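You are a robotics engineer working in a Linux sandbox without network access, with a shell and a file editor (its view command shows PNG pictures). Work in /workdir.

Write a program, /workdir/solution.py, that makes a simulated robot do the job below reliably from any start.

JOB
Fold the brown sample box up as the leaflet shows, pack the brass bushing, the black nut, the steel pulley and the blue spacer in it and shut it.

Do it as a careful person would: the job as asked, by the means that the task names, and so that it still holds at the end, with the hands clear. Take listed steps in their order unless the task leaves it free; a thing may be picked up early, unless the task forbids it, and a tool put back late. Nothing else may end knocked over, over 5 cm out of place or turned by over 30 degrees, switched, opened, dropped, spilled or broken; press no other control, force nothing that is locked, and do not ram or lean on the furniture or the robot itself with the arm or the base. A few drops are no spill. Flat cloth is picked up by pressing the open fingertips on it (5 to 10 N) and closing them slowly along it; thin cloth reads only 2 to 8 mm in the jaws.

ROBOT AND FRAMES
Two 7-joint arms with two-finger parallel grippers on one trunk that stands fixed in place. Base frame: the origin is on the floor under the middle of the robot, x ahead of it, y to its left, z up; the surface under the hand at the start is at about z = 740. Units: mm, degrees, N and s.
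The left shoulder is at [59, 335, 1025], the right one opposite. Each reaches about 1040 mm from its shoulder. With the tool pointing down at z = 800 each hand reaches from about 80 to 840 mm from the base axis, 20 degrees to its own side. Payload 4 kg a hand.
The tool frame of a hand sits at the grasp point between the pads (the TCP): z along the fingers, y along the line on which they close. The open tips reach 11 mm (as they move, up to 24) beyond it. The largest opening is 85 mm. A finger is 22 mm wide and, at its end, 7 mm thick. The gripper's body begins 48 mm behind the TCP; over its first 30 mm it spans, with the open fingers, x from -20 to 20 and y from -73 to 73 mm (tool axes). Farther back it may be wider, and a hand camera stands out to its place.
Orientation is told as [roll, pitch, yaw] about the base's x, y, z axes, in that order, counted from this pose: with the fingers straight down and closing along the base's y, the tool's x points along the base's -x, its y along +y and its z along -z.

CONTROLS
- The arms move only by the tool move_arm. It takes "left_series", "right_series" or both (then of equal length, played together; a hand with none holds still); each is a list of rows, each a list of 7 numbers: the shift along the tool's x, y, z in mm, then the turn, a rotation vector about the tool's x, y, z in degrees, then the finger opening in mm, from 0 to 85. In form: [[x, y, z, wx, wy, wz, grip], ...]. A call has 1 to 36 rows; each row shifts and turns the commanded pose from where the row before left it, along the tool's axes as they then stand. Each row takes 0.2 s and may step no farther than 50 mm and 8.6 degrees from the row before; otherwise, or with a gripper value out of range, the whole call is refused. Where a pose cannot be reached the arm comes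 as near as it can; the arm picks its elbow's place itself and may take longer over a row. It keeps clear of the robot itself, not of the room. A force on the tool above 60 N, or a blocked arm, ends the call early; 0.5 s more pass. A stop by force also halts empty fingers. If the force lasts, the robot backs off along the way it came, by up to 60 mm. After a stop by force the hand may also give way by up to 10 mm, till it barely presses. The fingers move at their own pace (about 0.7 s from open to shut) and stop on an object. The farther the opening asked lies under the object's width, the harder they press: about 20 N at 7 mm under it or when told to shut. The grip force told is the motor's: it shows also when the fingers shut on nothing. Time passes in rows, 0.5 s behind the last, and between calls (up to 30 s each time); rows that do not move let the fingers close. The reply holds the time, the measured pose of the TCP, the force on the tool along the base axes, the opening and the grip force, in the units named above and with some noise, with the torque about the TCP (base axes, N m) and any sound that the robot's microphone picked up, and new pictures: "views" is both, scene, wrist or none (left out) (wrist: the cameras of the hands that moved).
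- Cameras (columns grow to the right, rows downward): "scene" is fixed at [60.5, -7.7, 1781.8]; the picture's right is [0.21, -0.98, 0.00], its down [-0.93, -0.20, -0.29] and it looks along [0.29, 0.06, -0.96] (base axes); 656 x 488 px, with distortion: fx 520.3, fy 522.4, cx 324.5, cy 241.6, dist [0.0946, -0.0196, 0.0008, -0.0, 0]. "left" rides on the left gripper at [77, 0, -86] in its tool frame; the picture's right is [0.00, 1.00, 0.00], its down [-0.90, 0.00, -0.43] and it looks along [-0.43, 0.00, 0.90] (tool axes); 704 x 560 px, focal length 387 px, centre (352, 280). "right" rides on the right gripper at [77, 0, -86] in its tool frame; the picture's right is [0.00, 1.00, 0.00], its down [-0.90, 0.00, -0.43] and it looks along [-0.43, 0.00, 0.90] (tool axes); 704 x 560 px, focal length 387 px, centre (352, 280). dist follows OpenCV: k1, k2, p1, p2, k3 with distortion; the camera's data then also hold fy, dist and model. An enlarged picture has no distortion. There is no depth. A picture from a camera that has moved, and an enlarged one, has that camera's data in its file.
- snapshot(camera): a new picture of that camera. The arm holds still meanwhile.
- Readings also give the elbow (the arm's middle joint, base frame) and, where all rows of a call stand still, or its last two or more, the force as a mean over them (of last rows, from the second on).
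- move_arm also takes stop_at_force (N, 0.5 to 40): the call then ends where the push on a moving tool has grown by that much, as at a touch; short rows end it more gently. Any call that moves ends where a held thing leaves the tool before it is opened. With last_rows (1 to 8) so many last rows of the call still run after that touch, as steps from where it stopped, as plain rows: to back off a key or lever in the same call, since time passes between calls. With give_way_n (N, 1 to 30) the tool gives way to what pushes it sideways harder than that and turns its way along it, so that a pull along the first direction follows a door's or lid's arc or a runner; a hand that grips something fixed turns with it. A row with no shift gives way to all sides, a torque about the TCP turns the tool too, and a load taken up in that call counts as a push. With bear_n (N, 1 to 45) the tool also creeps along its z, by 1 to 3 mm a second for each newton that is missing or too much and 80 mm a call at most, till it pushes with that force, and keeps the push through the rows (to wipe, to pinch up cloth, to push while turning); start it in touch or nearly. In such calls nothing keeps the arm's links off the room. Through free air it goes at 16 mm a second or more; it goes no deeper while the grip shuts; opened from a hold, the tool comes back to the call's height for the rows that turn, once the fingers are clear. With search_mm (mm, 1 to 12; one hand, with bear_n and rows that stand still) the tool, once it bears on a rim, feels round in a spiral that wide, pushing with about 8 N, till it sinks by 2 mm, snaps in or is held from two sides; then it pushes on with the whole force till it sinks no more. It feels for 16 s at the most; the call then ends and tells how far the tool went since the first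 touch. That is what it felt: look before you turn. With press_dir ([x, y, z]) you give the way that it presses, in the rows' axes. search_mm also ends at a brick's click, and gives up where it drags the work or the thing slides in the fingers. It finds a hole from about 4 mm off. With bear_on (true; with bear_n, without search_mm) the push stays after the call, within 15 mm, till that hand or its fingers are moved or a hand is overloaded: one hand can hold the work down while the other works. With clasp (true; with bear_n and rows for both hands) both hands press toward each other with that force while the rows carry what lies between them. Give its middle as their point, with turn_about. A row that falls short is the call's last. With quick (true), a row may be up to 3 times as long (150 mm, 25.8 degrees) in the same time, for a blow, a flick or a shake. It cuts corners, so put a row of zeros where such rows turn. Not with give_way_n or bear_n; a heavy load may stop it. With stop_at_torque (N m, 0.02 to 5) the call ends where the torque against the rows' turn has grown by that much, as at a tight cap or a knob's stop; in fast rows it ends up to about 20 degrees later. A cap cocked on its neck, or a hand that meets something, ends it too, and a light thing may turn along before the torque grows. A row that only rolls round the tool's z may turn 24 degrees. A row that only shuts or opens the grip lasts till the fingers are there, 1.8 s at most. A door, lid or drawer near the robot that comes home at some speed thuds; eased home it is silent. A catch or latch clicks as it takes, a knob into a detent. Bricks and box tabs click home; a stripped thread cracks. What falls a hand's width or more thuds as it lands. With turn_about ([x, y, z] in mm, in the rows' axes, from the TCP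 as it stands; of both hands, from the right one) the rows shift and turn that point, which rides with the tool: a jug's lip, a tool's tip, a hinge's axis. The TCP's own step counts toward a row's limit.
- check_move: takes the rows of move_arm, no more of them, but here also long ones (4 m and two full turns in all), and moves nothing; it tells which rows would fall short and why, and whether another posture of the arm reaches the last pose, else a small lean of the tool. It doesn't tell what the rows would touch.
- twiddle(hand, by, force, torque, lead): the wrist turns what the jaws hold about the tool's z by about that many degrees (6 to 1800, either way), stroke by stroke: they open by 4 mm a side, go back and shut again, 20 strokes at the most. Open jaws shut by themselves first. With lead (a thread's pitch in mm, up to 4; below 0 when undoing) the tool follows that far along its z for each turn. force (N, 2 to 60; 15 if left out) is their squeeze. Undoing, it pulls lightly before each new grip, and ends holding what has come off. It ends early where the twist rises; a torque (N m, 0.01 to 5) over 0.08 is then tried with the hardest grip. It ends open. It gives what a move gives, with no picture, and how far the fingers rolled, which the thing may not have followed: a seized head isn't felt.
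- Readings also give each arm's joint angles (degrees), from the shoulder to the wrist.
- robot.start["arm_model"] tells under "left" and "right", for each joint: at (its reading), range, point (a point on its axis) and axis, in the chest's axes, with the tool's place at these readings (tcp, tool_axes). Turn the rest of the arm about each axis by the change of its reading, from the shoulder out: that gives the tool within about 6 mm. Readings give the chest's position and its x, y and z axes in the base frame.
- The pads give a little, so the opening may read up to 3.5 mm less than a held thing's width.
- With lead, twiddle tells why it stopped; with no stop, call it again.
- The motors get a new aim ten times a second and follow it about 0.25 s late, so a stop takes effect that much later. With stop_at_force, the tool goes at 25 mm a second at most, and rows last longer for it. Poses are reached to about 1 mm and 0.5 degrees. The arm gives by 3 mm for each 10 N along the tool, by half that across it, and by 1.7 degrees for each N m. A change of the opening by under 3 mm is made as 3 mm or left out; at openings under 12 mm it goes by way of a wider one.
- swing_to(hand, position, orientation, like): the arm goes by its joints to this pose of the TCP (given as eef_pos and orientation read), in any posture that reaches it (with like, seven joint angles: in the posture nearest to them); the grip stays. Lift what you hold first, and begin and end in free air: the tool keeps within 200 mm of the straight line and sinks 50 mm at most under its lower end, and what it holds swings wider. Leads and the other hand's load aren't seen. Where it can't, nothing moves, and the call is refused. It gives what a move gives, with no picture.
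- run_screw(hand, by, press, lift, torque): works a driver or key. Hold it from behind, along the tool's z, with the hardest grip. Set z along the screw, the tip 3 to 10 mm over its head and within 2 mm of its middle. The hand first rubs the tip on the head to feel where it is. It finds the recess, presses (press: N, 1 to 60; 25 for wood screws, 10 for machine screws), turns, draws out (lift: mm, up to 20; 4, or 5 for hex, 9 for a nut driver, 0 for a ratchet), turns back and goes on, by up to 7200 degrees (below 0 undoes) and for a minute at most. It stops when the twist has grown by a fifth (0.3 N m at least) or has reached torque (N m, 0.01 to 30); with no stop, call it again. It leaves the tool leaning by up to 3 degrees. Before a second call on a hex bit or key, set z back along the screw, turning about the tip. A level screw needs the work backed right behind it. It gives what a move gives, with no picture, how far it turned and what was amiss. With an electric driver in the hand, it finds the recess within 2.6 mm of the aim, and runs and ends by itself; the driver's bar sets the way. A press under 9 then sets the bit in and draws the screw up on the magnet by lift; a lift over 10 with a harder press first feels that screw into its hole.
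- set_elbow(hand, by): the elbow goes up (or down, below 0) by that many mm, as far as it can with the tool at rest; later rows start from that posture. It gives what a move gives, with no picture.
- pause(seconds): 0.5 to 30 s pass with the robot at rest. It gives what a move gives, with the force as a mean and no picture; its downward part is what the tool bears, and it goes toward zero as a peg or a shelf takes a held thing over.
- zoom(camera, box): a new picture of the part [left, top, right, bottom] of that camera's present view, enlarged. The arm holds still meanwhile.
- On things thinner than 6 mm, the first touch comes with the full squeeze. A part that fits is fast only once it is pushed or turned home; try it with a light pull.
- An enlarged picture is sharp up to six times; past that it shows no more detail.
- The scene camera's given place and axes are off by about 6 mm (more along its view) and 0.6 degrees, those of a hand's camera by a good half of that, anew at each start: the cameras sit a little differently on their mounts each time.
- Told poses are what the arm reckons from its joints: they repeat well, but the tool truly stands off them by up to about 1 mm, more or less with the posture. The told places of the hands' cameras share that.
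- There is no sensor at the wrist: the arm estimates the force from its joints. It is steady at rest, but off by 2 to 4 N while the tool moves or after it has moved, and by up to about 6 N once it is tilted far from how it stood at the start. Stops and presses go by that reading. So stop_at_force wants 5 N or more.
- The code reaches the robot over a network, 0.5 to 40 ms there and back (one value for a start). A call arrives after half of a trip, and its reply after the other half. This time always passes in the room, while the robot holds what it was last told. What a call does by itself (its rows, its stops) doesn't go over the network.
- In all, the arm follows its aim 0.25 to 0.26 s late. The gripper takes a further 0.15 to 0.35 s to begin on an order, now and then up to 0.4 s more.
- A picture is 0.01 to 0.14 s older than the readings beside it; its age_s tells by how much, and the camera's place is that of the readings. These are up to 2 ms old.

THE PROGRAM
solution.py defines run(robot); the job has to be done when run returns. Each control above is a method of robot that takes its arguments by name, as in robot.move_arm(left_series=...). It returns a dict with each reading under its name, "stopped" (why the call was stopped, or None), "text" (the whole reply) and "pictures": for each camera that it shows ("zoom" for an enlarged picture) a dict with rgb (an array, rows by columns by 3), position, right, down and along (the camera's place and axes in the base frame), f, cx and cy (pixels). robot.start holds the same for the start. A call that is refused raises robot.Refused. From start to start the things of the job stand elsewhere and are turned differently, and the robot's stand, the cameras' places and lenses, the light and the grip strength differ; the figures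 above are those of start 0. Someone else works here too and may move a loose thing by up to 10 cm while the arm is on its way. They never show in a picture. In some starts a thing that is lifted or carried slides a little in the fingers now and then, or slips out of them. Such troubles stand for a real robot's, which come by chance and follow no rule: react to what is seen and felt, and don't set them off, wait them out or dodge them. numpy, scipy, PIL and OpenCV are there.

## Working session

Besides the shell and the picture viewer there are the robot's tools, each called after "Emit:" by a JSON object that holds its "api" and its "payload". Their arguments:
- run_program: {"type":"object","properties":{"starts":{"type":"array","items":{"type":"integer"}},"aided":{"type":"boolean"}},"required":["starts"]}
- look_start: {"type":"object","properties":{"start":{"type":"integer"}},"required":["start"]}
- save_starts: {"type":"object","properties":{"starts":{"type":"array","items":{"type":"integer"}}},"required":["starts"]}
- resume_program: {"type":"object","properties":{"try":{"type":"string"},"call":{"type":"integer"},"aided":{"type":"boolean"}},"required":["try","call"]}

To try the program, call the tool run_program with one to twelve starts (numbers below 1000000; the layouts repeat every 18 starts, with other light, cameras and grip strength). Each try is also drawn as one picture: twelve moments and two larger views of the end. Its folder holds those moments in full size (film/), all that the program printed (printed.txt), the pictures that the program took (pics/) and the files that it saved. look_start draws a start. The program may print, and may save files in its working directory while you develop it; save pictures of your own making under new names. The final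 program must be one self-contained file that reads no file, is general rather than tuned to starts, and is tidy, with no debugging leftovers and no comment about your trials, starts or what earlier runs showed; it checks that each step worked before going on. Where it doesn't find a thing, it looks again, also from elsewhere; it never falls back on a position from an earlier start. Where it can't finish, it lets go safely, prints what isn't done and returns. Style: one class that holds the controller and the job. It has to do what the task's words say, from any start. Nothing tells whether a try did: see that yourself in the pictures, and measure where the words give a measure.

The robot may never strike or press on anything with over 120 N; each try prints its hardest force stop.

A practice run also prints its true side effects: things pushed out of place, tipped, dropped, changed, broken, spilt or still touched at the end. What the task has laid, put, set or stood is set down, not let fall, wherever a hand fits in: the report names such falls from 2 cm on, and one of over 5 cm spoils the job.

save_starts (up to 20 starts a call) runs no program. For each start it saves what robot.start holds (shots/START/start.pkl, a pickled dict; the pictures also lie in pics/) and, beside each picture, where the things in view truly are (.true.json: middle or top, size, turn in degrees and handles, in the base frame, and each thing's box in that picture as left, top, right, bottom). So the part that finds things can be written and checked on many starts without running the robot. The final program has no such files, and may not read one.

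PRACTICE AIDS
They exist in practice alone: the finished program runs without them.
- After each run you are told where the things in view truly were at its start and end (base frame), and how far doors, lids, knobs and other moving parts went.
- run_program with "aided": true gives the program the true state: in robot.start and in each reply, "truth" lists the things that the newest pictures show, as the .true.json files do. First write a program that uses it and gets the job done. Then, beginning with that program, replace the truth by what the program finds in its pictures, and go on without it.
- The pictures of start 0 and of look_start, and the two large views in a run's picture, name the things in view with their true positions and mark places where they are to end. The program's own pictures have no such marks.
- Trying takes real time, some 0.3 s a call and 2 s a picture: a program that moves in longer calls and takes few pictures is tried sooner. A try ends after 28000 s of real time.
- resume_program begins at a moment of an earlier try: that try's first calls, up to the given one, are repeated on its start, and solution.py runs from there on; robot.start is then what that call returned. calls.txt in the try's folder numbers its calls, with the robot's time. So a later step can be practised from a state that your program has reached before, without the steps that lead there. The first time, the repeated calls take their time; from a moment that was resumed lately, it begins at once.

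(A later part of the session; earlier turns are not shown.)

View /workdir/pics/a.png

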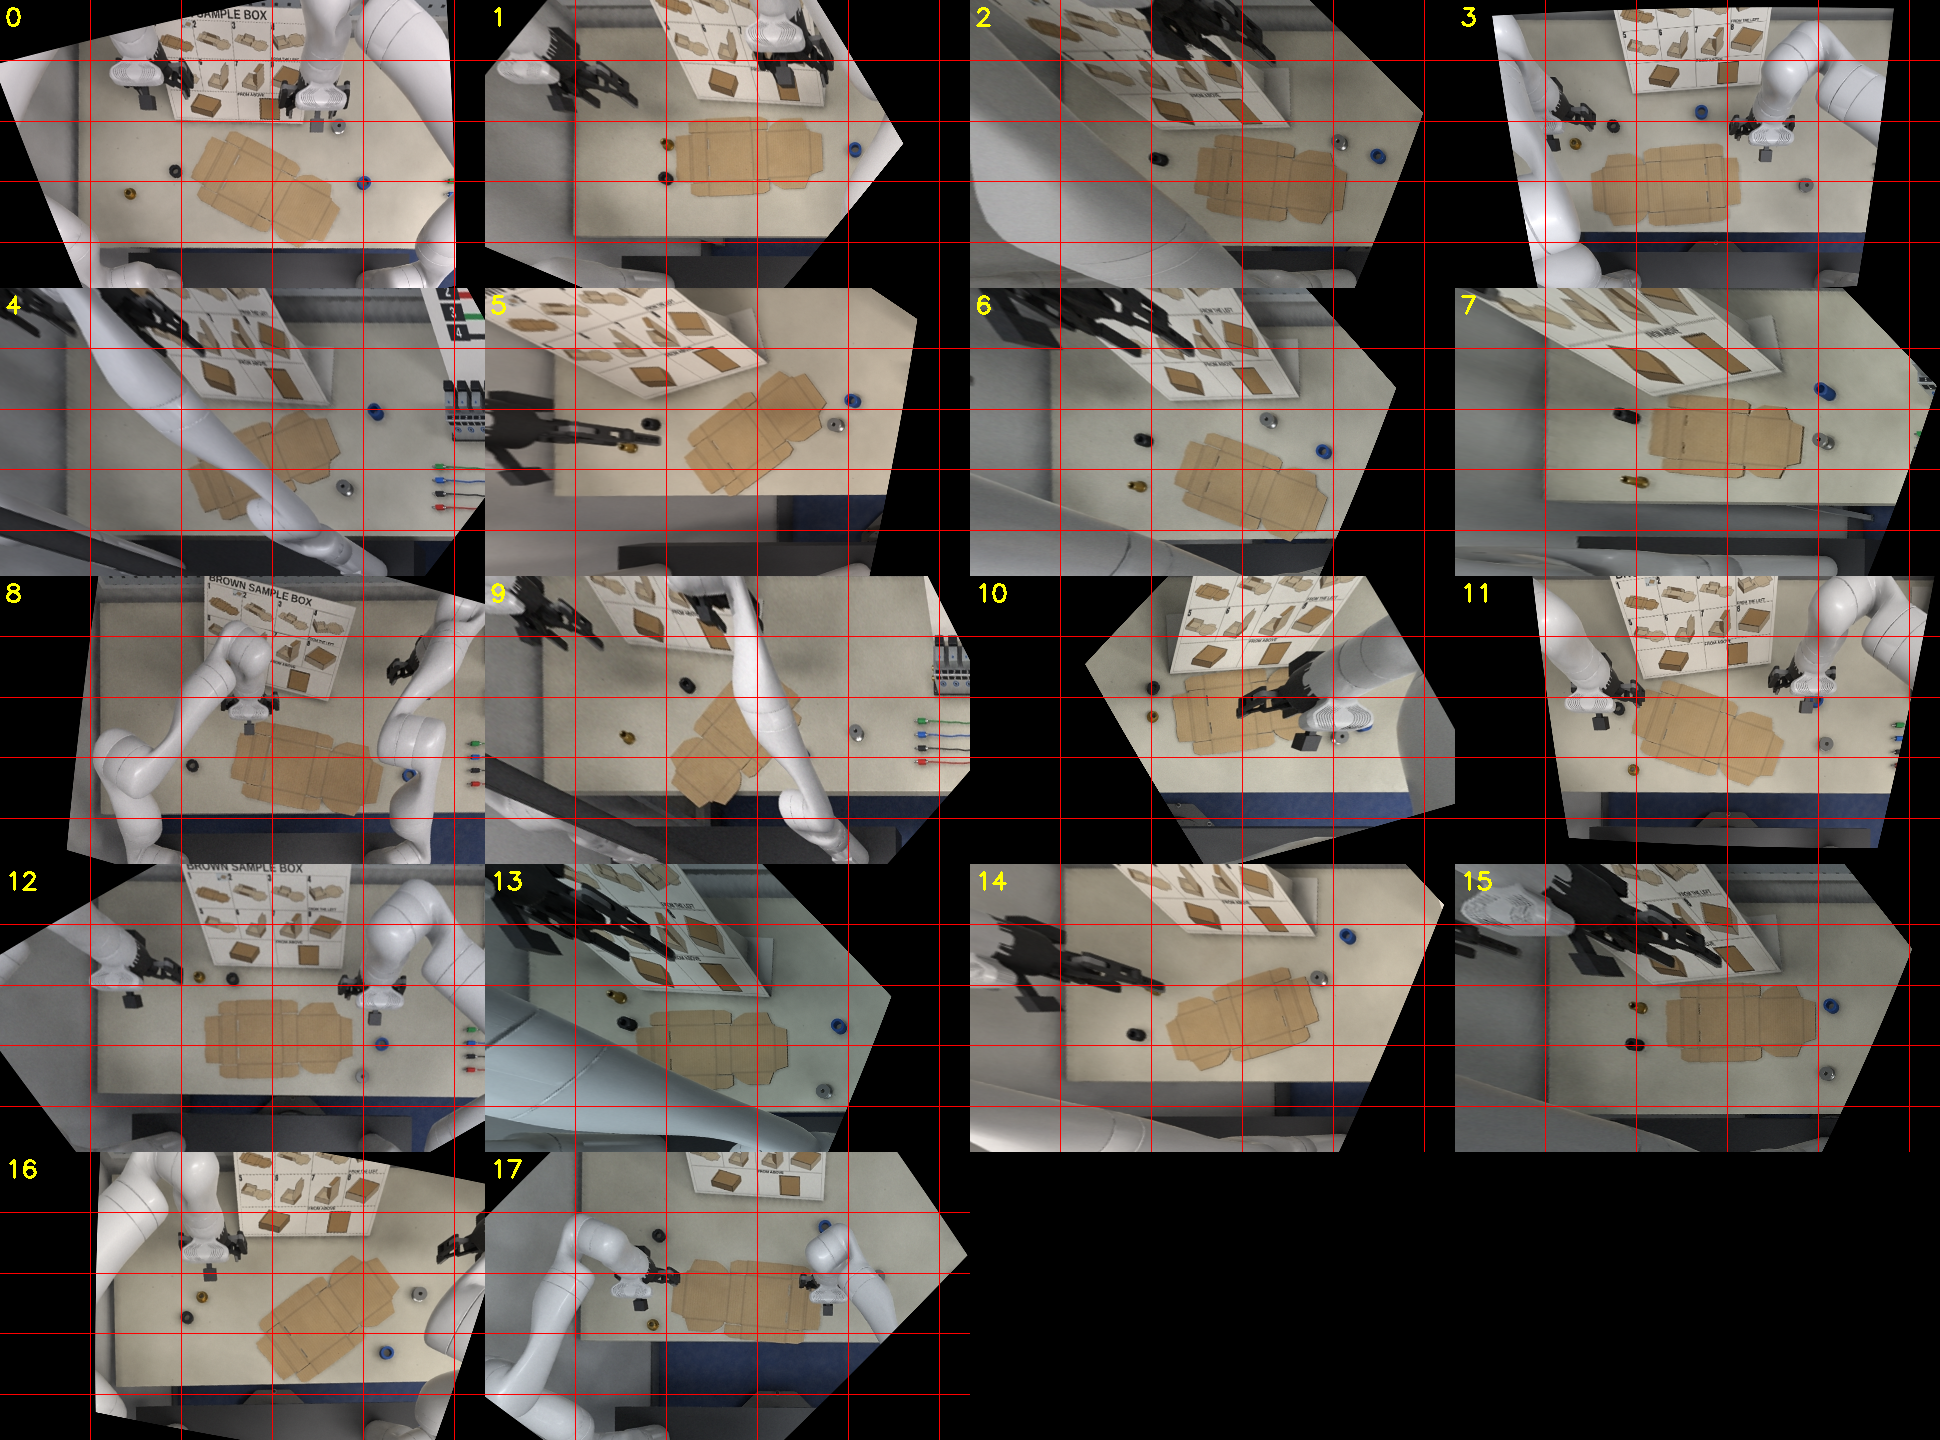

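```bash
cd /workdir; ls; ls dev runs | head -100; wc -l dev/*.py
```

```text
dev
pics
runs
shots
solution.py
start0
dev:
__pycache__
cat.py
devrun.py
go.sh
job.py
job_v1.py
lib.py
map.py
state

runs:
002_start0
003_start0
004_start12
005_start12
006_start12
007_start12
008_start12
009_start12
010_start12
011_start12
012_start12
013_start12
014_start12
015_start12
016_start12
017_start12
018_start12
019_start12
020_start12
021_start12
022_start12
023_start12
024_start12
025_start12
026_start12
027_start12
028_start12
029_start12
030_start12
031_start12
032_start12
033_start12
034_start12
035_start12
036_start12
037_start12
038_start12
039_start12
040_start12
041_start12
042_start12
043_start12
044_start12
045_start12
   11 dev/cat.py
   84 dev/devrun.py
  564 dev/job.py
  564 dev/job_v1.py
  127 dev/lib.py
   20 dev/map.py
 1370 total
```

```bash
cd /workdir; cat dev/job.py
```

```text
import numpy as np
from scipy.spatial.transform import Rotation

X, Y, Z = np.eye(3)
HANDS = ("left", "right")
TOOL_AT_ZERO = np.diag([-1.0, 1.0, -1.0])

EASY_POSTURE = [25.0, 24.0, 12.0, 108.0, -8.0, 51.0, -10.0]

CARD = 3.0
SIDE_X, BASE_Y, EAR_Y, WALL = 81.6, 76.7, 73.3, 47.6
INNER_END = 177.0
LID_X, LID_Y, FLAP_Y, WING, FLAP = 77.5, 124.5, 267.5, 39.5, 40.5
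BACK, LID = 47.8, 143.0
PARTS = {"brass bushing": (26, 20), "black nut": (40, 17), "steel pulley": (44, 18), "blue spacer": (42, 18)}
FINGER_HALF, FINGER_THICK = 11.0, 6.0
FRONT, WALL_TOP, INNER = 48.0, 6.8, 45.5


class Failed(Exception):
    pass


def sin(deg):
    return np.sin(np.radians(deg))


def cos(deg):
    return np.cos(np.radians(deg))


def unit(v):
    return np.asarray(v, float) / np.linalg.norm(v)


def turn(axis, deg):
    return Rotation.from_rotvec(unit(axis) * deg, degrees=True).as_matrix()


def tool_axes(along, camera):
    z = unit(along)
    x = unit(camera - np.dot(camera, z) * z)
    return np.column_stack([x, np.cross(z, x), z])


def reach(opening):
    """How far the fingertips stand beyond the TCP at this opening."""
    return np.sqrt(57.5 ** 2 - (opening / 2 - 5.5) ** 2) - 33.0


def span(a, b, step):
    return np.linspace(a, b, max(2, int(np.ceil(abs(b - a) / step)) + 1))


class Job:
    def __init__(self, robot):
        self.robot = robot
        self.state = dict(robot.start)
        self.aim = {h: self.measured(h) for h in HANDS}
        self.grip = {h: 85.0 for h in HANDS}
        self.table = 740.0
        self.origin = self.axes = None
        self.front = self.back = None

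    # ------------------------------------------------------------ controller
    def call(self, name, **arguments):
        reply = getattr(self.robot, name)(**arguments)
        self.state.update(reply)
        return reply

    def measured(self, hand):
        rotation = Rotation.from_euler("xyz", self.state[hand + "_orientation"], degrees=True)
        return np.array(self.state[hand + "_eef_pos"], float), rotation.as_matrix() @ TOOL_AT_ZERO

    def force(self, hand):
        return np.array(self.state[hand + "_contact_force"], float)

    def tip(self, hand):
        p, R = self.measured(hand)
        return p + R[:, 2] * reach(self.grip[hand])

    def rows(self, hand, path, step):
        p, R = self.aim[hand]
        out = []
        for tip, axes, opening in path:
            goal = tip - axes[:, 2] * reach(opening)
            spin = Rotation.from_matrix(R.T @ axes).as_rotvec(degrees=True)
            n = max(1, int(np.ceil(max(np.linalg.norm(goal - p) / step, np.linalg.norm(spin) / 8.0))))
            shift, part = (goal - p) / n, Rotation.from_rotvec(spin / n, degrees=True).as_matrix()
            for _ in range(n):
                row = [*(R.T @ shift), *(spin / n), opening]
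                p, R = p + shift, R @ part
                out.append(([float(v) for v in row], p, R))
        return out

    def play(self, paths, step=40.0, **options):
        plan = {h: self.rows(h, path, step) for h, path in paths.items()}
        length = max(map(len, plan.values()))
        for rows in plan.values():
            row, p, R = rows[-1]
            rows += [([0.0] * 6 + row[6:], p, R)] * (length - len(rows))
        for first in range(0, length, 36):
            part = {h: rows[first:first + 36] for h, rows in plan.items()}
            reply = self.call("move_arm", **{h + "_series": [r[0] for r in rows] for h, rows in part.items()}, **options)
            for h, rows in part.items():
                self.grip[h] = rows[-1][0][6]
                self.aim[h] = self.measured(h) if reply["stopped"] else rows[-1][1:]
            if reply["stopped"]:
                return reply["stopped"]
        return None

    def move(self, hand, path, step=40.0, **options):
        return self.play({hand: path}, step, **options)

    def here(self, hand, shift=(0, 0, 0), opening=None):
        p, R = self.aim[hand]
        opening = self.grip[hand] if opening is None else opening
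        return p + R[:, 2] * reach(self.grip[hand]) + shift, R, opening

    def arm(self, hand, joints):
        """Pose of the TCP, and a point and the axis of each joint, at these joint angles."""
        model = self.state["arm_model"][hand]
        R, t, points, axes = np.eye(3), np.array(self.state["chest position"], float), [], []
        for angle, point, axis in zip(np.subtract(joints, model["at"]), model["point"], model["axis"]):
            step = turn(axis, angle)
            points.append(R @ point + t)
            axes.append(R @ unit(axis))
            R, t = R @ step, t + R @ (point - step @ point)
        return R @ model["tcp"] + t, R @ np.transpose(model["tool_axes"]), np.array(points), np.array(axes)

    def posture(self, hand, p, R):
        """Joint angles for a pose with the elbow over the arm, away from the room's walls and the other arm."""
        sign = 1 if hand == "left" else -1
        elbow = sign * np.clip(130 + 0.5 * sign * (p - 260 * R[:, 2])[1], 250, 380)
        low, high = np.transpose(self.state["arm_model"][hand]["range"])
        joints = np.array(EASY_POSTURE)
        for _ in range(60):
            tcp, now, points, axes = self.arm(hand, joints)
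            error = np.r_[p - tcp, 300 * Rotation.from_matrix(R @ now.T).as_rotvec(),
                          0.1 * (elbow - points[3, 1]), -10 * np.radians(joints[[0, 2]])]
            sway = np.r_[np.cross(axes[:3], points[3] - points[:3])[:, 1], np.zeros(4)]
            J = np.vstack([np.cross(axes, tcp - points).T, 300 * axes.T, 0.1 * sway, 10 * np.eye(7)[[0, 2]]])
            change = np.degrees(np.linalg.solve(J.T @ J + 100 * np.eye(7), J.T @ error))
            joints = np.clip(joints + change * min(1, 20 / np.abs(change).max()), low + 5, high - 5)
            if np.abs(change).max() < 0.1:
                break
        return joints

    def swing(self, hand, p, R):
        angles = Rotation.from_matrix(R @ TOOL_AT_ZERO).as_euler("xyz", degrees=True)
        self.call("swing_to", hand=hand, position=p.tolist(), orientation=angles.tolist(),
                  like=self.posture(hand, p, R).tolist())
        self.aim[hand] = (p, R)

    def wait(self, seconds):
        self.call("pause", seconds=seconds)

    # ------------------------------------------------------------ box frame
    def at(self, x, y, z):
        return self.origin + self.axes @ np.array([x, y, z], float)

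    def way(self, x, y, z=0.0):
        return self.axes @ np.array([x, y, z], float)

    def local(self, point):
        return self.axes.T @ (point - self.origin)

    def own_side(self, hand):
        return self.way(0, -1 if hand == self.front else 1)

    def upright(self, hand, camera, lean=0.0):
        out = self.own_side(hand)
        return tool_axes(-Z * cos(lean) - out * sin(lean), out if camera == "out" else self.way(1, 0))

    def travel(self, hand, goal, height=110.0):
        """Rises to a safe height, crosses and comes down on goal."""
        level = self.table + height
        lift = lambda pose: (np.array([*pose[0][:2], max(pose[0][2], level)]), *pose[1:])
        tip, R, opening = lift(goal)
        self.move(hand, [lift(self.here(hand)), (*lift(self.here(hand))[:2], opening)])
        self.swing(hand, tip - R[:, 2] * reach(opening), R)
        self.move(hand, [lift(goal), goal])

    def parked(self, hand, height=130.0):
        return self.at(0, -190 if hand == self.front else 320, height), self.upright(hand, "far"), 0.0

    def park(self, *hands, height=130.0):
        for hand in hands:
            self.travel(hand, self.parked(hand, height), height)

    def hold_pose(self, hand, x, y, z, lean=22.0):
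        R = self.upright(hand, "out", lean)
        return self.at(x, y, z) - R[:, 0] * FINGER_HALF, R, 0.0

    def hold(self, hand, x, y, force=20.0, z=CARD, lean=22.0):
        self.travel(hand, self.hold_pose(hand, x, y, z + 10, lean))
        idle, depth = self.force(hand)[2], 0.0
        for _ in range(3):
            missing = force - (self.force(hand)[2] - idle)
            if missing < 3:
                break
            depth += missing / 2.3
            self.move(hand, [self.hold_pose(hand, x, y, z - depth, lean)], step=5)
        self.report(f"hold {depth:.1f}")

    def let_go(self, hand, by=25.0):
        self.move(hand, [self.here(hand, Z * by)], step=6)

    # ------------------------------------------------------------ folding
    def pusher(self, hand, outward):
        """Pose of shut, upright fingers by the lower edge of the flat side that faces against outward."""
        R = self.upright(hand, "out" if abs(outward @ self.way(0, 1)) > 0.5 else "far")
        return lambda point: (point + outward * FINGER_HALF, R, 0.0)

    @staticmethod
    def on_arc(hinge, outward, angle, radius):
        """Point on the outer face of a panel that is folded up by angle."""
        return (hinge + radius * (outward * cos(angle) + Z * sin(angle))
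                + CARD / 2 * (outward * sin(angle) - Z * cos(angle)))

    def tilt_blank(self, side, bend):
        """Holds one side wall down and swings the blank up by the other, which stands at the angle bend."""
        hand, outward = self.back, self.way(-side, 0)
        pose = self.pusher(hand, outward)
        hinge = self.at(side * SIDE_X, 20, CARD / 2)
        run, rise = 2 * SIDE_X + WALL * cos(bend), WALL * sin(bend)
        length, rest = np.hypot(run, rise), np.degrees(np.arctan2(rise, run))
        below, push = (2.5, [9, 9]) if rise < 6 else (min(rise - 1, 12), [6, 3])

        def arc(angle, squeeze=None):
            squeeze = np.interp(angle, [15, 35], push) if squeeze is None else squeeze
            return pose(self.on_arc(hinge, outward, rest + angle, length - squeeze) - Z * below)

        self.hold(self.front, side * (SIDE_X + 24), -20, depth=13)
        self.travel(hand, pose(self.on_arc(hinge, outward, rest, length + 8) + Z * 8))
        self.move(hand, [arc(0, -7), arc(0)], step=3)
        self.move(hand, [arc(a) for a in (0.7, 1.5, 2.5, 4, *span(6, 45, 3))], step=20)
        self.report("tilted")
        self.wait(4)
        self.move(hand, [arc(a, 4) for a in span(45, 18, 3)] + [arc(14, -3), arc(14, -15)], step=20)
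        self.let_go(self.front, 45)
        self.report("released")

    def crack(self, hand, hinge, outward, length, top=42.0, squeeze=13.0):
        """Lifts a flat panel by friction on its cut edge, so that its crease keeps a first bend.

        Returns how far the blank gave way to the push."""
        pose = self.pusher(hand, outward)
        arc = lambda angle, inward: pose(self.on_arc(hinge, outward, angle, length) - outward * inward - Z * 2.5)
        self.travel(hand, pose(self.on_arc(hinge, outward, 0, length + 8) + Z * 8))
        self.move(hand, [arc(0, -8), arc(0, squeeze)], step=3)
        given = squeeze - (self.tip(hand) - self.here(hand)[0]) @ outward
        squeeze += 2 * np.clip(given, 0, 5)
        self.move(hand, [arc(0, squeeze)], step=3)
        self.report(f"given {given:.1f}")
        self.move(hand, [arc(a, squeeze) for a in span(0, top, np.degrees(3 / length))], step=6)
        self.report("lifted")
        given = squeeze - (self.tip(hand) - self.here(hand)[0]) @ outward
        self.move(hand, [arc(a, squeeze) for a in span(top, 0.5 * top, np.degrees(5 / length))]
                  + [arc(0.5 * top, -10)], step=6)
        self.report(f"released {given:.1f}")
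        return given

    def fold(self, hand, hinge, outward, length, rest, top, dwell=6.0):
        """Folds a panel that stands off the table at the angle rest over to the angle top."""
        pose = self.pusher(hand, outward)
        overlap = min(12.0, length * sin(rest))

        def at_angle(angle, squeeze=None):
            if angle >= 90:
                return pose(self.on_arc(hinge, outward, angle, length - 12))
            squeeze = np.interp(angle, [15, 45, 80], [8, 5, 0]) if squeeze is None else squeeze
            below = np.interp(angle, [55, 85], [overlap, 12])
            return pose(self.on_arc(hinge, outward, angle, length) - Z * below - outward * squeeze)

        outside = at_angle(rest, -14)
        self.move(hand, [outside, at_angle(rest)], step=4)
        self.report("squeezed")
        self.move(hand, [at_angle(a) for a in span(rest, 60, 4)], step=6)
        self.report("60")
        self.move(hand, [at_angle(a) for a in span(60, top, 5)], step=6)
        self.wait(dwell)
        self.report("folded")
        back = [at_angle(a, 0) for a in span(top, 0.6 * top - 18, 10)]
        self.move(hand, back + [(back[-1][0] + outward * 8, *outside[1:])], step=10)

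    def fold_wings(self):
        for side in (1, -1):
            if self.angle("wing", side) > 80:
                continue
            outward = self.way(side, 0)
            self.hold(self.front, -side * 35, 172, 38)
            given = self.crack(self.back, self.at(side * LID_X, 187, CARD / 2), outward, WING)
            self.fold(self.back, self.at(side * (LID_X - 0.6 * given), 225, CARD / 2), outward, WING, 8, 165)
            self.park(self.back)
            self.park(self.front)
            self.observe()

    def fold_flap(self, top=135):
        self.hold(self.front, 0, 165, 30)
        self.fold(self.back, self.at(0, FLAP_Y, CARD / 2), self.way(0, 1), FLAP, self.angle("flap"), top)
        self.park(self.back)
        self.park(self.front)
        self.observe()

    def bend_sides(self):
        for side in (1, -1):
            self.tilt_blank(side, self.angle('side', -side))
            self.park(*HANDS)
            self.observe()

    def fold_sides(self):
        for side in (1, -1):
            self.hold(self.front, -side * 25, -25)
            rest = self.angle("side", side)
            self.fold(self.back, self.at(side * SIDE_X, 35, CARD / 2), self.way(side, 0), WALL, rest, 164)
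            self.park(self.back)
            self.park(self.front)
            self.observe()

    def fold_ear(self, hand, side, end):
        R = self.upright(hand, "far")

        def at_angle(angle, radius=36.0, gap=0.0):
            along, normal = np.array([-sin(angle), cos(angle)]), np.array([cos(angle), sin(angle)])
            a, b = radius * along + (CARD / 2 + FINGER_HALF * abs(normal[0]) + 6 * abs(normal[1]) + gap) * normal
            return self.at(side * (SIDE_X + 2 + a), end * (EAR_Y + b), 10), R, 0.0

        self.travel(hand, at_angle(-25, gap=15))
        self.move(hand, [at_angle(a) for a in span(-25, 155, 10)], step=10)
        self.wait(6)
        self.report("ear over")
        self.move(hand, [at_angle(a) for a in span(155, 70, 12)], step=12)
        self.report("ear back")

    def fold_ears(self):
        for hand, holder, end in ((self.back, self.front, 1), (self.front, self.back, -1)):
            self.hold(holder, 0, -end * 25)
            for side in (1, -1):
                self.fold_ear(hand, side, end)
            self.park(hand)
            self.park(holder)
            self.observe()

    def lift_edge(self, hand, hinge, outward, length, top, dwell=3.0, squeeze=8.0):
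        """Lifts a flat panel by friction on its cut edge, so that its crease keeps a first bend."""
        pose = self.pusher(hand, outward)
        arc = lambda angle, inward: pose(self.on_arc(hinge, outward, angle, length - inward) - Z * 2.5)
        rise = lambda mm: np.degrees(mm / length)
        self.travel(hand, pose(self.on_arc(hinge, outward, 0, length + 8) + Z * 8))
        self.move(hand, [arc(0, -7), arc(0, squeeze)], step=3)
        angles = [rise(2.5), rise(5), *span(rise(9), top, rise(6))]
        self.move(hand, [arc(a, squeeze) for a in angles], step=20)
        self.report("lifted")
        self.wait(dwell)
        self.move(hand, [arc(a, squeeze - 3) for a in span(top, 0.5 * top, rise(8))] + [arc(0.5 * top - 3, -12)], step=6)
        self.report("released")

    def bend_front(self):
        self.hold(self.back, 0, 30, depth=10)
        self.lift_edge(self.front, self.at(0, -BASE_Y, CARD / 2), self.way(0, -1), INNER_END - BASE_Y, 42, squeeze=5.5)

    def roll_front(self):
        hand = self.front
        along = lambda angle: np.array([-cos(angle), sin(angle)])

        def pose(wall, roll, radius=31.0):
            angle = wall + roll
            hinge = np.array([-BASE_Y, CARD / 2]) + FRONT * along(wall) + WALL_TOP * along(wall + roll / 2)
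            y, z = hinge + CARD / 2 * along(angle - 90) + radius * along(angle)
            lean = np.interp(roll, [0, 90, 160], [35, 20, 0])
            across = np.array([cos(lean), sin(lean)])
            y, z = (y, z) - across * FINGER_THICK * np.interp(angle + lean, [170, 190], [1, 0])
            outer = -BASE_Y - CARD / 2 - np.interp(roll, [70, 110], [10, 0])
            opening = min((y - outer) / cos(lean), 0.7 * roll) if roll > 0 else 0.0
            y, z = (y, z) - across * opening / 2
            return self.at(0, y, max(z, 4)), self.upright(hand, "far", lean), max(opening, 0.0)

        self.travel(hand, pose(0, 0, 62), 70)
        self.move(hand, [pose(0, 0, 40)] + [pose(a, 0) for a in span(6, 30, 4)], step=6)
        self.peek("wall 30")
        self.move(hand, [pose(a, 0) for a in span(30, 90, 4)], step=10)
        self.peek("wall up")
        self.move(hand, [pose(np.interp(r, [45, 80, 120, 150], [90, 88, 88, 90]), r) for r in span(0, 155, 4)], step=10)
        self.peek("rolled")

    def click_tabs(self, lean=-8.0):
        hand = self.front
        R = self.upright(hand, "far", lean)

        def pinch(z, opening, width):
            outer = np.array([-BASE_Y - CARD / 2 + (51 - z) * sin(lean), z])
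            y, z = outer + np.array([cos(lean), sin(lean)]) * width / 2
            return self.at(0, y, z), R, opening

        slack = -40 * sin(lean)
        self.move(hand, [pinch(12, 26 + slack, 26 + slack)], step=3)
        self.peek("deep")
        for opening in (20, 15, 10, 3):
            self.move(hand, [pinch(12, opening + slack * (opening > 3), max(opening, 10) + slack)] * 3, step=3)
            self.peek(f"pinch {opening}")
        self.move(hand, [self.here(hand, opening=30)] * 4)
        self.move(hand, [self.here(hand, Z * 80)])
        self.peek("open")

    def seat_tabs(self):
        hand = self.front
        R = self.upright(hand, "far")
        self.move(hand, [(self.at(0, -68.5, 65), R, 0.0)] * 5)
        for z in (50, 47, 44, 41):
            self.move(hand, [(self.at(0, -68.5, z), R, 0.0)], step=3)
            self.peek(f"press {z}")
        self.move(hand, [(self.at(0, -68.5, 90), R, 0.0)], step=10)
        self.peek("up")

    def on_lid(self, wall, lid, radius, out=0.0, x=0.0):
        """Point at radius from the lid's crease and out beyond its middle plane, for these two crease angles."""
        a = wall + lid
        return self.at(x, BASE_Y + BACK * cos(wall) + radius * cos(a) + out * sin(a),
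                       CARD / 2 + BACK * sin(wall) + radius * sin(a) - out * cos(a))

    def lid_pusher(self, wall, lid, radius, gap=0.0, lean=50.0):
        """Fingertips on the lid's outer face, or under its far edge while that lies flatter than the fingers."""
        R = self.upright(self.back, "far", lean)
        slant = wall + lid + lean - 90
        if slant < 0:
            return self.on_lid(wall, lid, LID + CARD / 2, CARD / 2 + 6 + gap) + R[:, 2] * 22, R, 0.0
        return self.on_lid(wall, lid, radius, CARD / 2 + gap + 4.5 * abs(cos(slant))), R, 0.0

    def lift_lid(self, top=48.0):
        hand, flap = self.back, self.angle("flap")

        def pinch(wall, opening, depth=20.0):
            pull = np.interp(wall, [0, 6], [0, 3])
            tip = self.on_lid(wall, 0, LID + pull + (FLAP - depth) * cos(flap), -(FLAP - depth) * sin(flap))
            return tip, self.upright(hand, "far", 90 - flap - wall), opening

        self.travel(hand, pinch(0, 30, -15))
        self.move(hand, [pinch(0, 30)], step=10)
        self.move(hand, [pinch(0, 0)] * 5)
        self.move(hand, [pinch(a, 0) for a in span(0, top, 2)], step=10)
        self.peek("lifted", "scene", hand, self.front)
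        rest = 0.5 * (top - 9)
        self.move(hand, [pinch(a, 0) for a in span(top, rest, 3)], step=10)
        self.move(hand, [pinch(rest, 30)] * 4 + [pinch(rest, 30, -25)], step=15)
        self.peek("let go", "scene", hand, self.front)

    def raise_back(self):
        self.hold(self.front, 0, -25, 20)
        self.lift_lid()
        hand = self.back
        first = self.lid_pusher(9, 0, 0)
        self.travel(hand, (first[0] + self.way(0, 25), *first[1:]), 150)
        self.move(hand, [first] + [self.lid_pusher(a, 0, 120) for a in span(9, 55, 3)], step=12)
        self.peek("55", "scene", hand, self.front)
        self.move(hand, [self.lid_pusher(a, 0, np.interp(a, [55, 75], [120, 60])) for a in span(55, 75, 3)], step=12)
        self.peek("75", "scene", hand, self.front)
        self.move(hand, [self.lid_pusher(a, 0, 60) for a in span(75, 90, 3)] + [self.lid_pusher(90, 12, 60)], step=12)
        self.peek("90", "scene", hand, self.front)
        self.move(hand, [self.lid_pusher(90, 25, 60)], step=6)
        self.wait(5)
        self.peek("up", "scene", hand, self.front)
        self.mark("up")

    def release_back(self):
        hand = self.back
        self.move(hand, [self.lid_pusher(a, 8, 60, lean=60) for a in span(96, 55, 4)]
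                  + [self.lid_pusher(45, 8, 60, 10, 65), self.here(hand, self.way(0, 170, 10))], step=15)
        self.peek("back", "scene", hand, self.front)
        self.park(self.front)
        self.observe()

    def pack_part(self, name, slot):
        diameter, height = PARTS[name]
        spot = self.find_part(name)
        hand = "left" if spot[1] > self.origin[1] else "right"
        R = tool_axes(-Z, self.way(0, -1))
        level = lambda point, z: np.array([*point[:2], self.table + z])
        grasp = lambda point, z, opening: (level(point, z) + Z * (reach(diameter) - reach(opening)), R, opening)
        self.travel(hand, grasp(spot, 6, diameter + 24), 230 if hand == self.back else 110)
        self.wait(1)
        before = self.force(hand)
        self.move(hand, [grasp(spot, 6, 0.0)] * 5)
        self.move(hand, [grasp(spot, 70, 0.0)], step=15)
        self.wait(1)
        print(name, self.state[hand + "_width"], self.state[hand + "_gripper_force"], self.force(hand) - before)
        goal = self.at(*slot, 0)
        route = [self.at(150, max(self.local(spot)[1], 30), 0), self.at(150, 30, 0)] if self.local(spot)[1] > 60 else []
        self.move(hand, [grasp(p, 70, 0.0) for p in route + [goal]] + [grasp(goal, 18, 0.0)], step=25)
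        self.move(hand, [grasp(goal, 6 + CARD - 3, 0.0)], step=3, stop_at_force=6)
        self.report(f"down {self.local(self.tip(hand))}")
        p, _ = self.aim[hand]
        loose = (p + R[:, 2] * reach(diameter + 7), R, diameter + 7)
        self.move(hand, [loose] * 4)
        self.move(hand, [self.here(hand, Z * 80)], step=15)
        self.park(hand, height=130 if hand == self.front else 240)

    def pack(self):
        for name, slot in zip(PARTS, ((-30, -26), (30, -26), (-31, 30), (31, 30))):
            self.pack_part(name, slot)
        self.observe()

    def closing(self, lid):
        return self.lid_pusher(90, lid, 70 + lid / 4, 0, np.interp(lid, [8, 50], [55, 30]))

    def shut_half(self):
        hand = self.back
        self.hold(self.front, 0, -75, 12, 51, 20)
        self.travel(hand, self.lid_pusher(35, 8, 170, 10, 65), 240)
        self.move(hand, [self.lid_pusher(40, 8, 120, 0, 55)] + [self.lid_pusher(a, 8, np.interp(a, [50, 75], [120, 70]), 0, 55) for a in span(40, 90, 4)], step=12)
        self.move(hand, [self.closing(l) for l in span(8, 40, 3)], step=12)
        self.peek("lid 40", "scene", hand)

    def shut_test(self):
        hand = self.back
        R = self.upright(self.front, "out", 6)
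        guide = lambda y, z=54.0: (self.at(0, y, z) + R[:, 0] * FINGER_HALF, R, 0.0)
        self.let_go(self.front, 12)
        self.move(self.front, [self.here(self.front, self.way(0, -40)), guide(-100)], step=15)
        self.move(hand, [self.closing(l) for l in span(40, 66, 3)], step=12)
        self.peek("lid 66", "scene", hand)
        self.move(self.front, [guide(-65.5)], step=4)
        self.peek("guided", "scene", hand)
        for a, b in ((66, 72), (72, 77)):
            self.move(hand, [self.closing(l) for l in span(a, b, 1.5)], step=12)
            self.peek(f"lid {b}", "scene", hand)
        self.move(self.front, [guide(-100)], step=6)
        self.peek("guide off", "scene", hand, self.front)
        for a, b in ((77, 85), (85, 90), (90, 93)):
            self.move(hand, [self.closing(l) for l in span(a, b, 1.5)], step=12)
            self.peek(f"lid {b}", "scene", hand)
        self.wait(6)
        self.mark("pressed")
        self.move(hand, [self.closing(l) for l in span(90, 40, 3)], step=12)
        self.peek("released", "scene", hand, self.front)
        self.wait(10)
        self.peek("later", "scene")

    def unwind(self):
        paths = {}
        for hand, sign in zip(HANDS, (1, -1)):
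            tip = np.array([420.0, sign * 260.0, self.table + 280])
            paths[hand] = [(tip, turn(Z, sign * a) @ TOOL_AT_ZERO, 0.0) for a in (30, 100, 180)]
        self.play(paths)

    def drag(self):
        goal = np.array([420.0, 65.0 * (1 if self.front == "left" else -1), self.table])
        skew = np.degrees(np.arctan2(self.axes[1, 0], self.axes[0, 0]))
        spots = {self.front: -30, self.back: 190}
        poses = lambda z: {h: (self.at(0, y, z), self.upright(h, "far", 10), 0.0) for h, y in spots.items()}
        for h, p in poses(12).items():
            self.travel(h, p)
        self.play({h: [p] for h, p in poses(-1).items()}, step=4)
        origin, axes = self.origin, self.axes
        paths = {h: [] for h in HANDS}
        for t in span(0, 1, 1 / max(3, abs(skew) / 2.5, np.linalg.norm(goal - origin) / 10)):
            self.origin, self.axes = origin + t * (goal - origin), turn(Z, -skew * t) @ axes
            for h, p in poses(-1).items():
                paths[h].append(p)
        self.play(paths, step=20)
        self.report("dragged")
        self.play({h: [p] for h, p in poses(15).items()}, step=5)
        self.park(*HANDS)
        self.observe()
```

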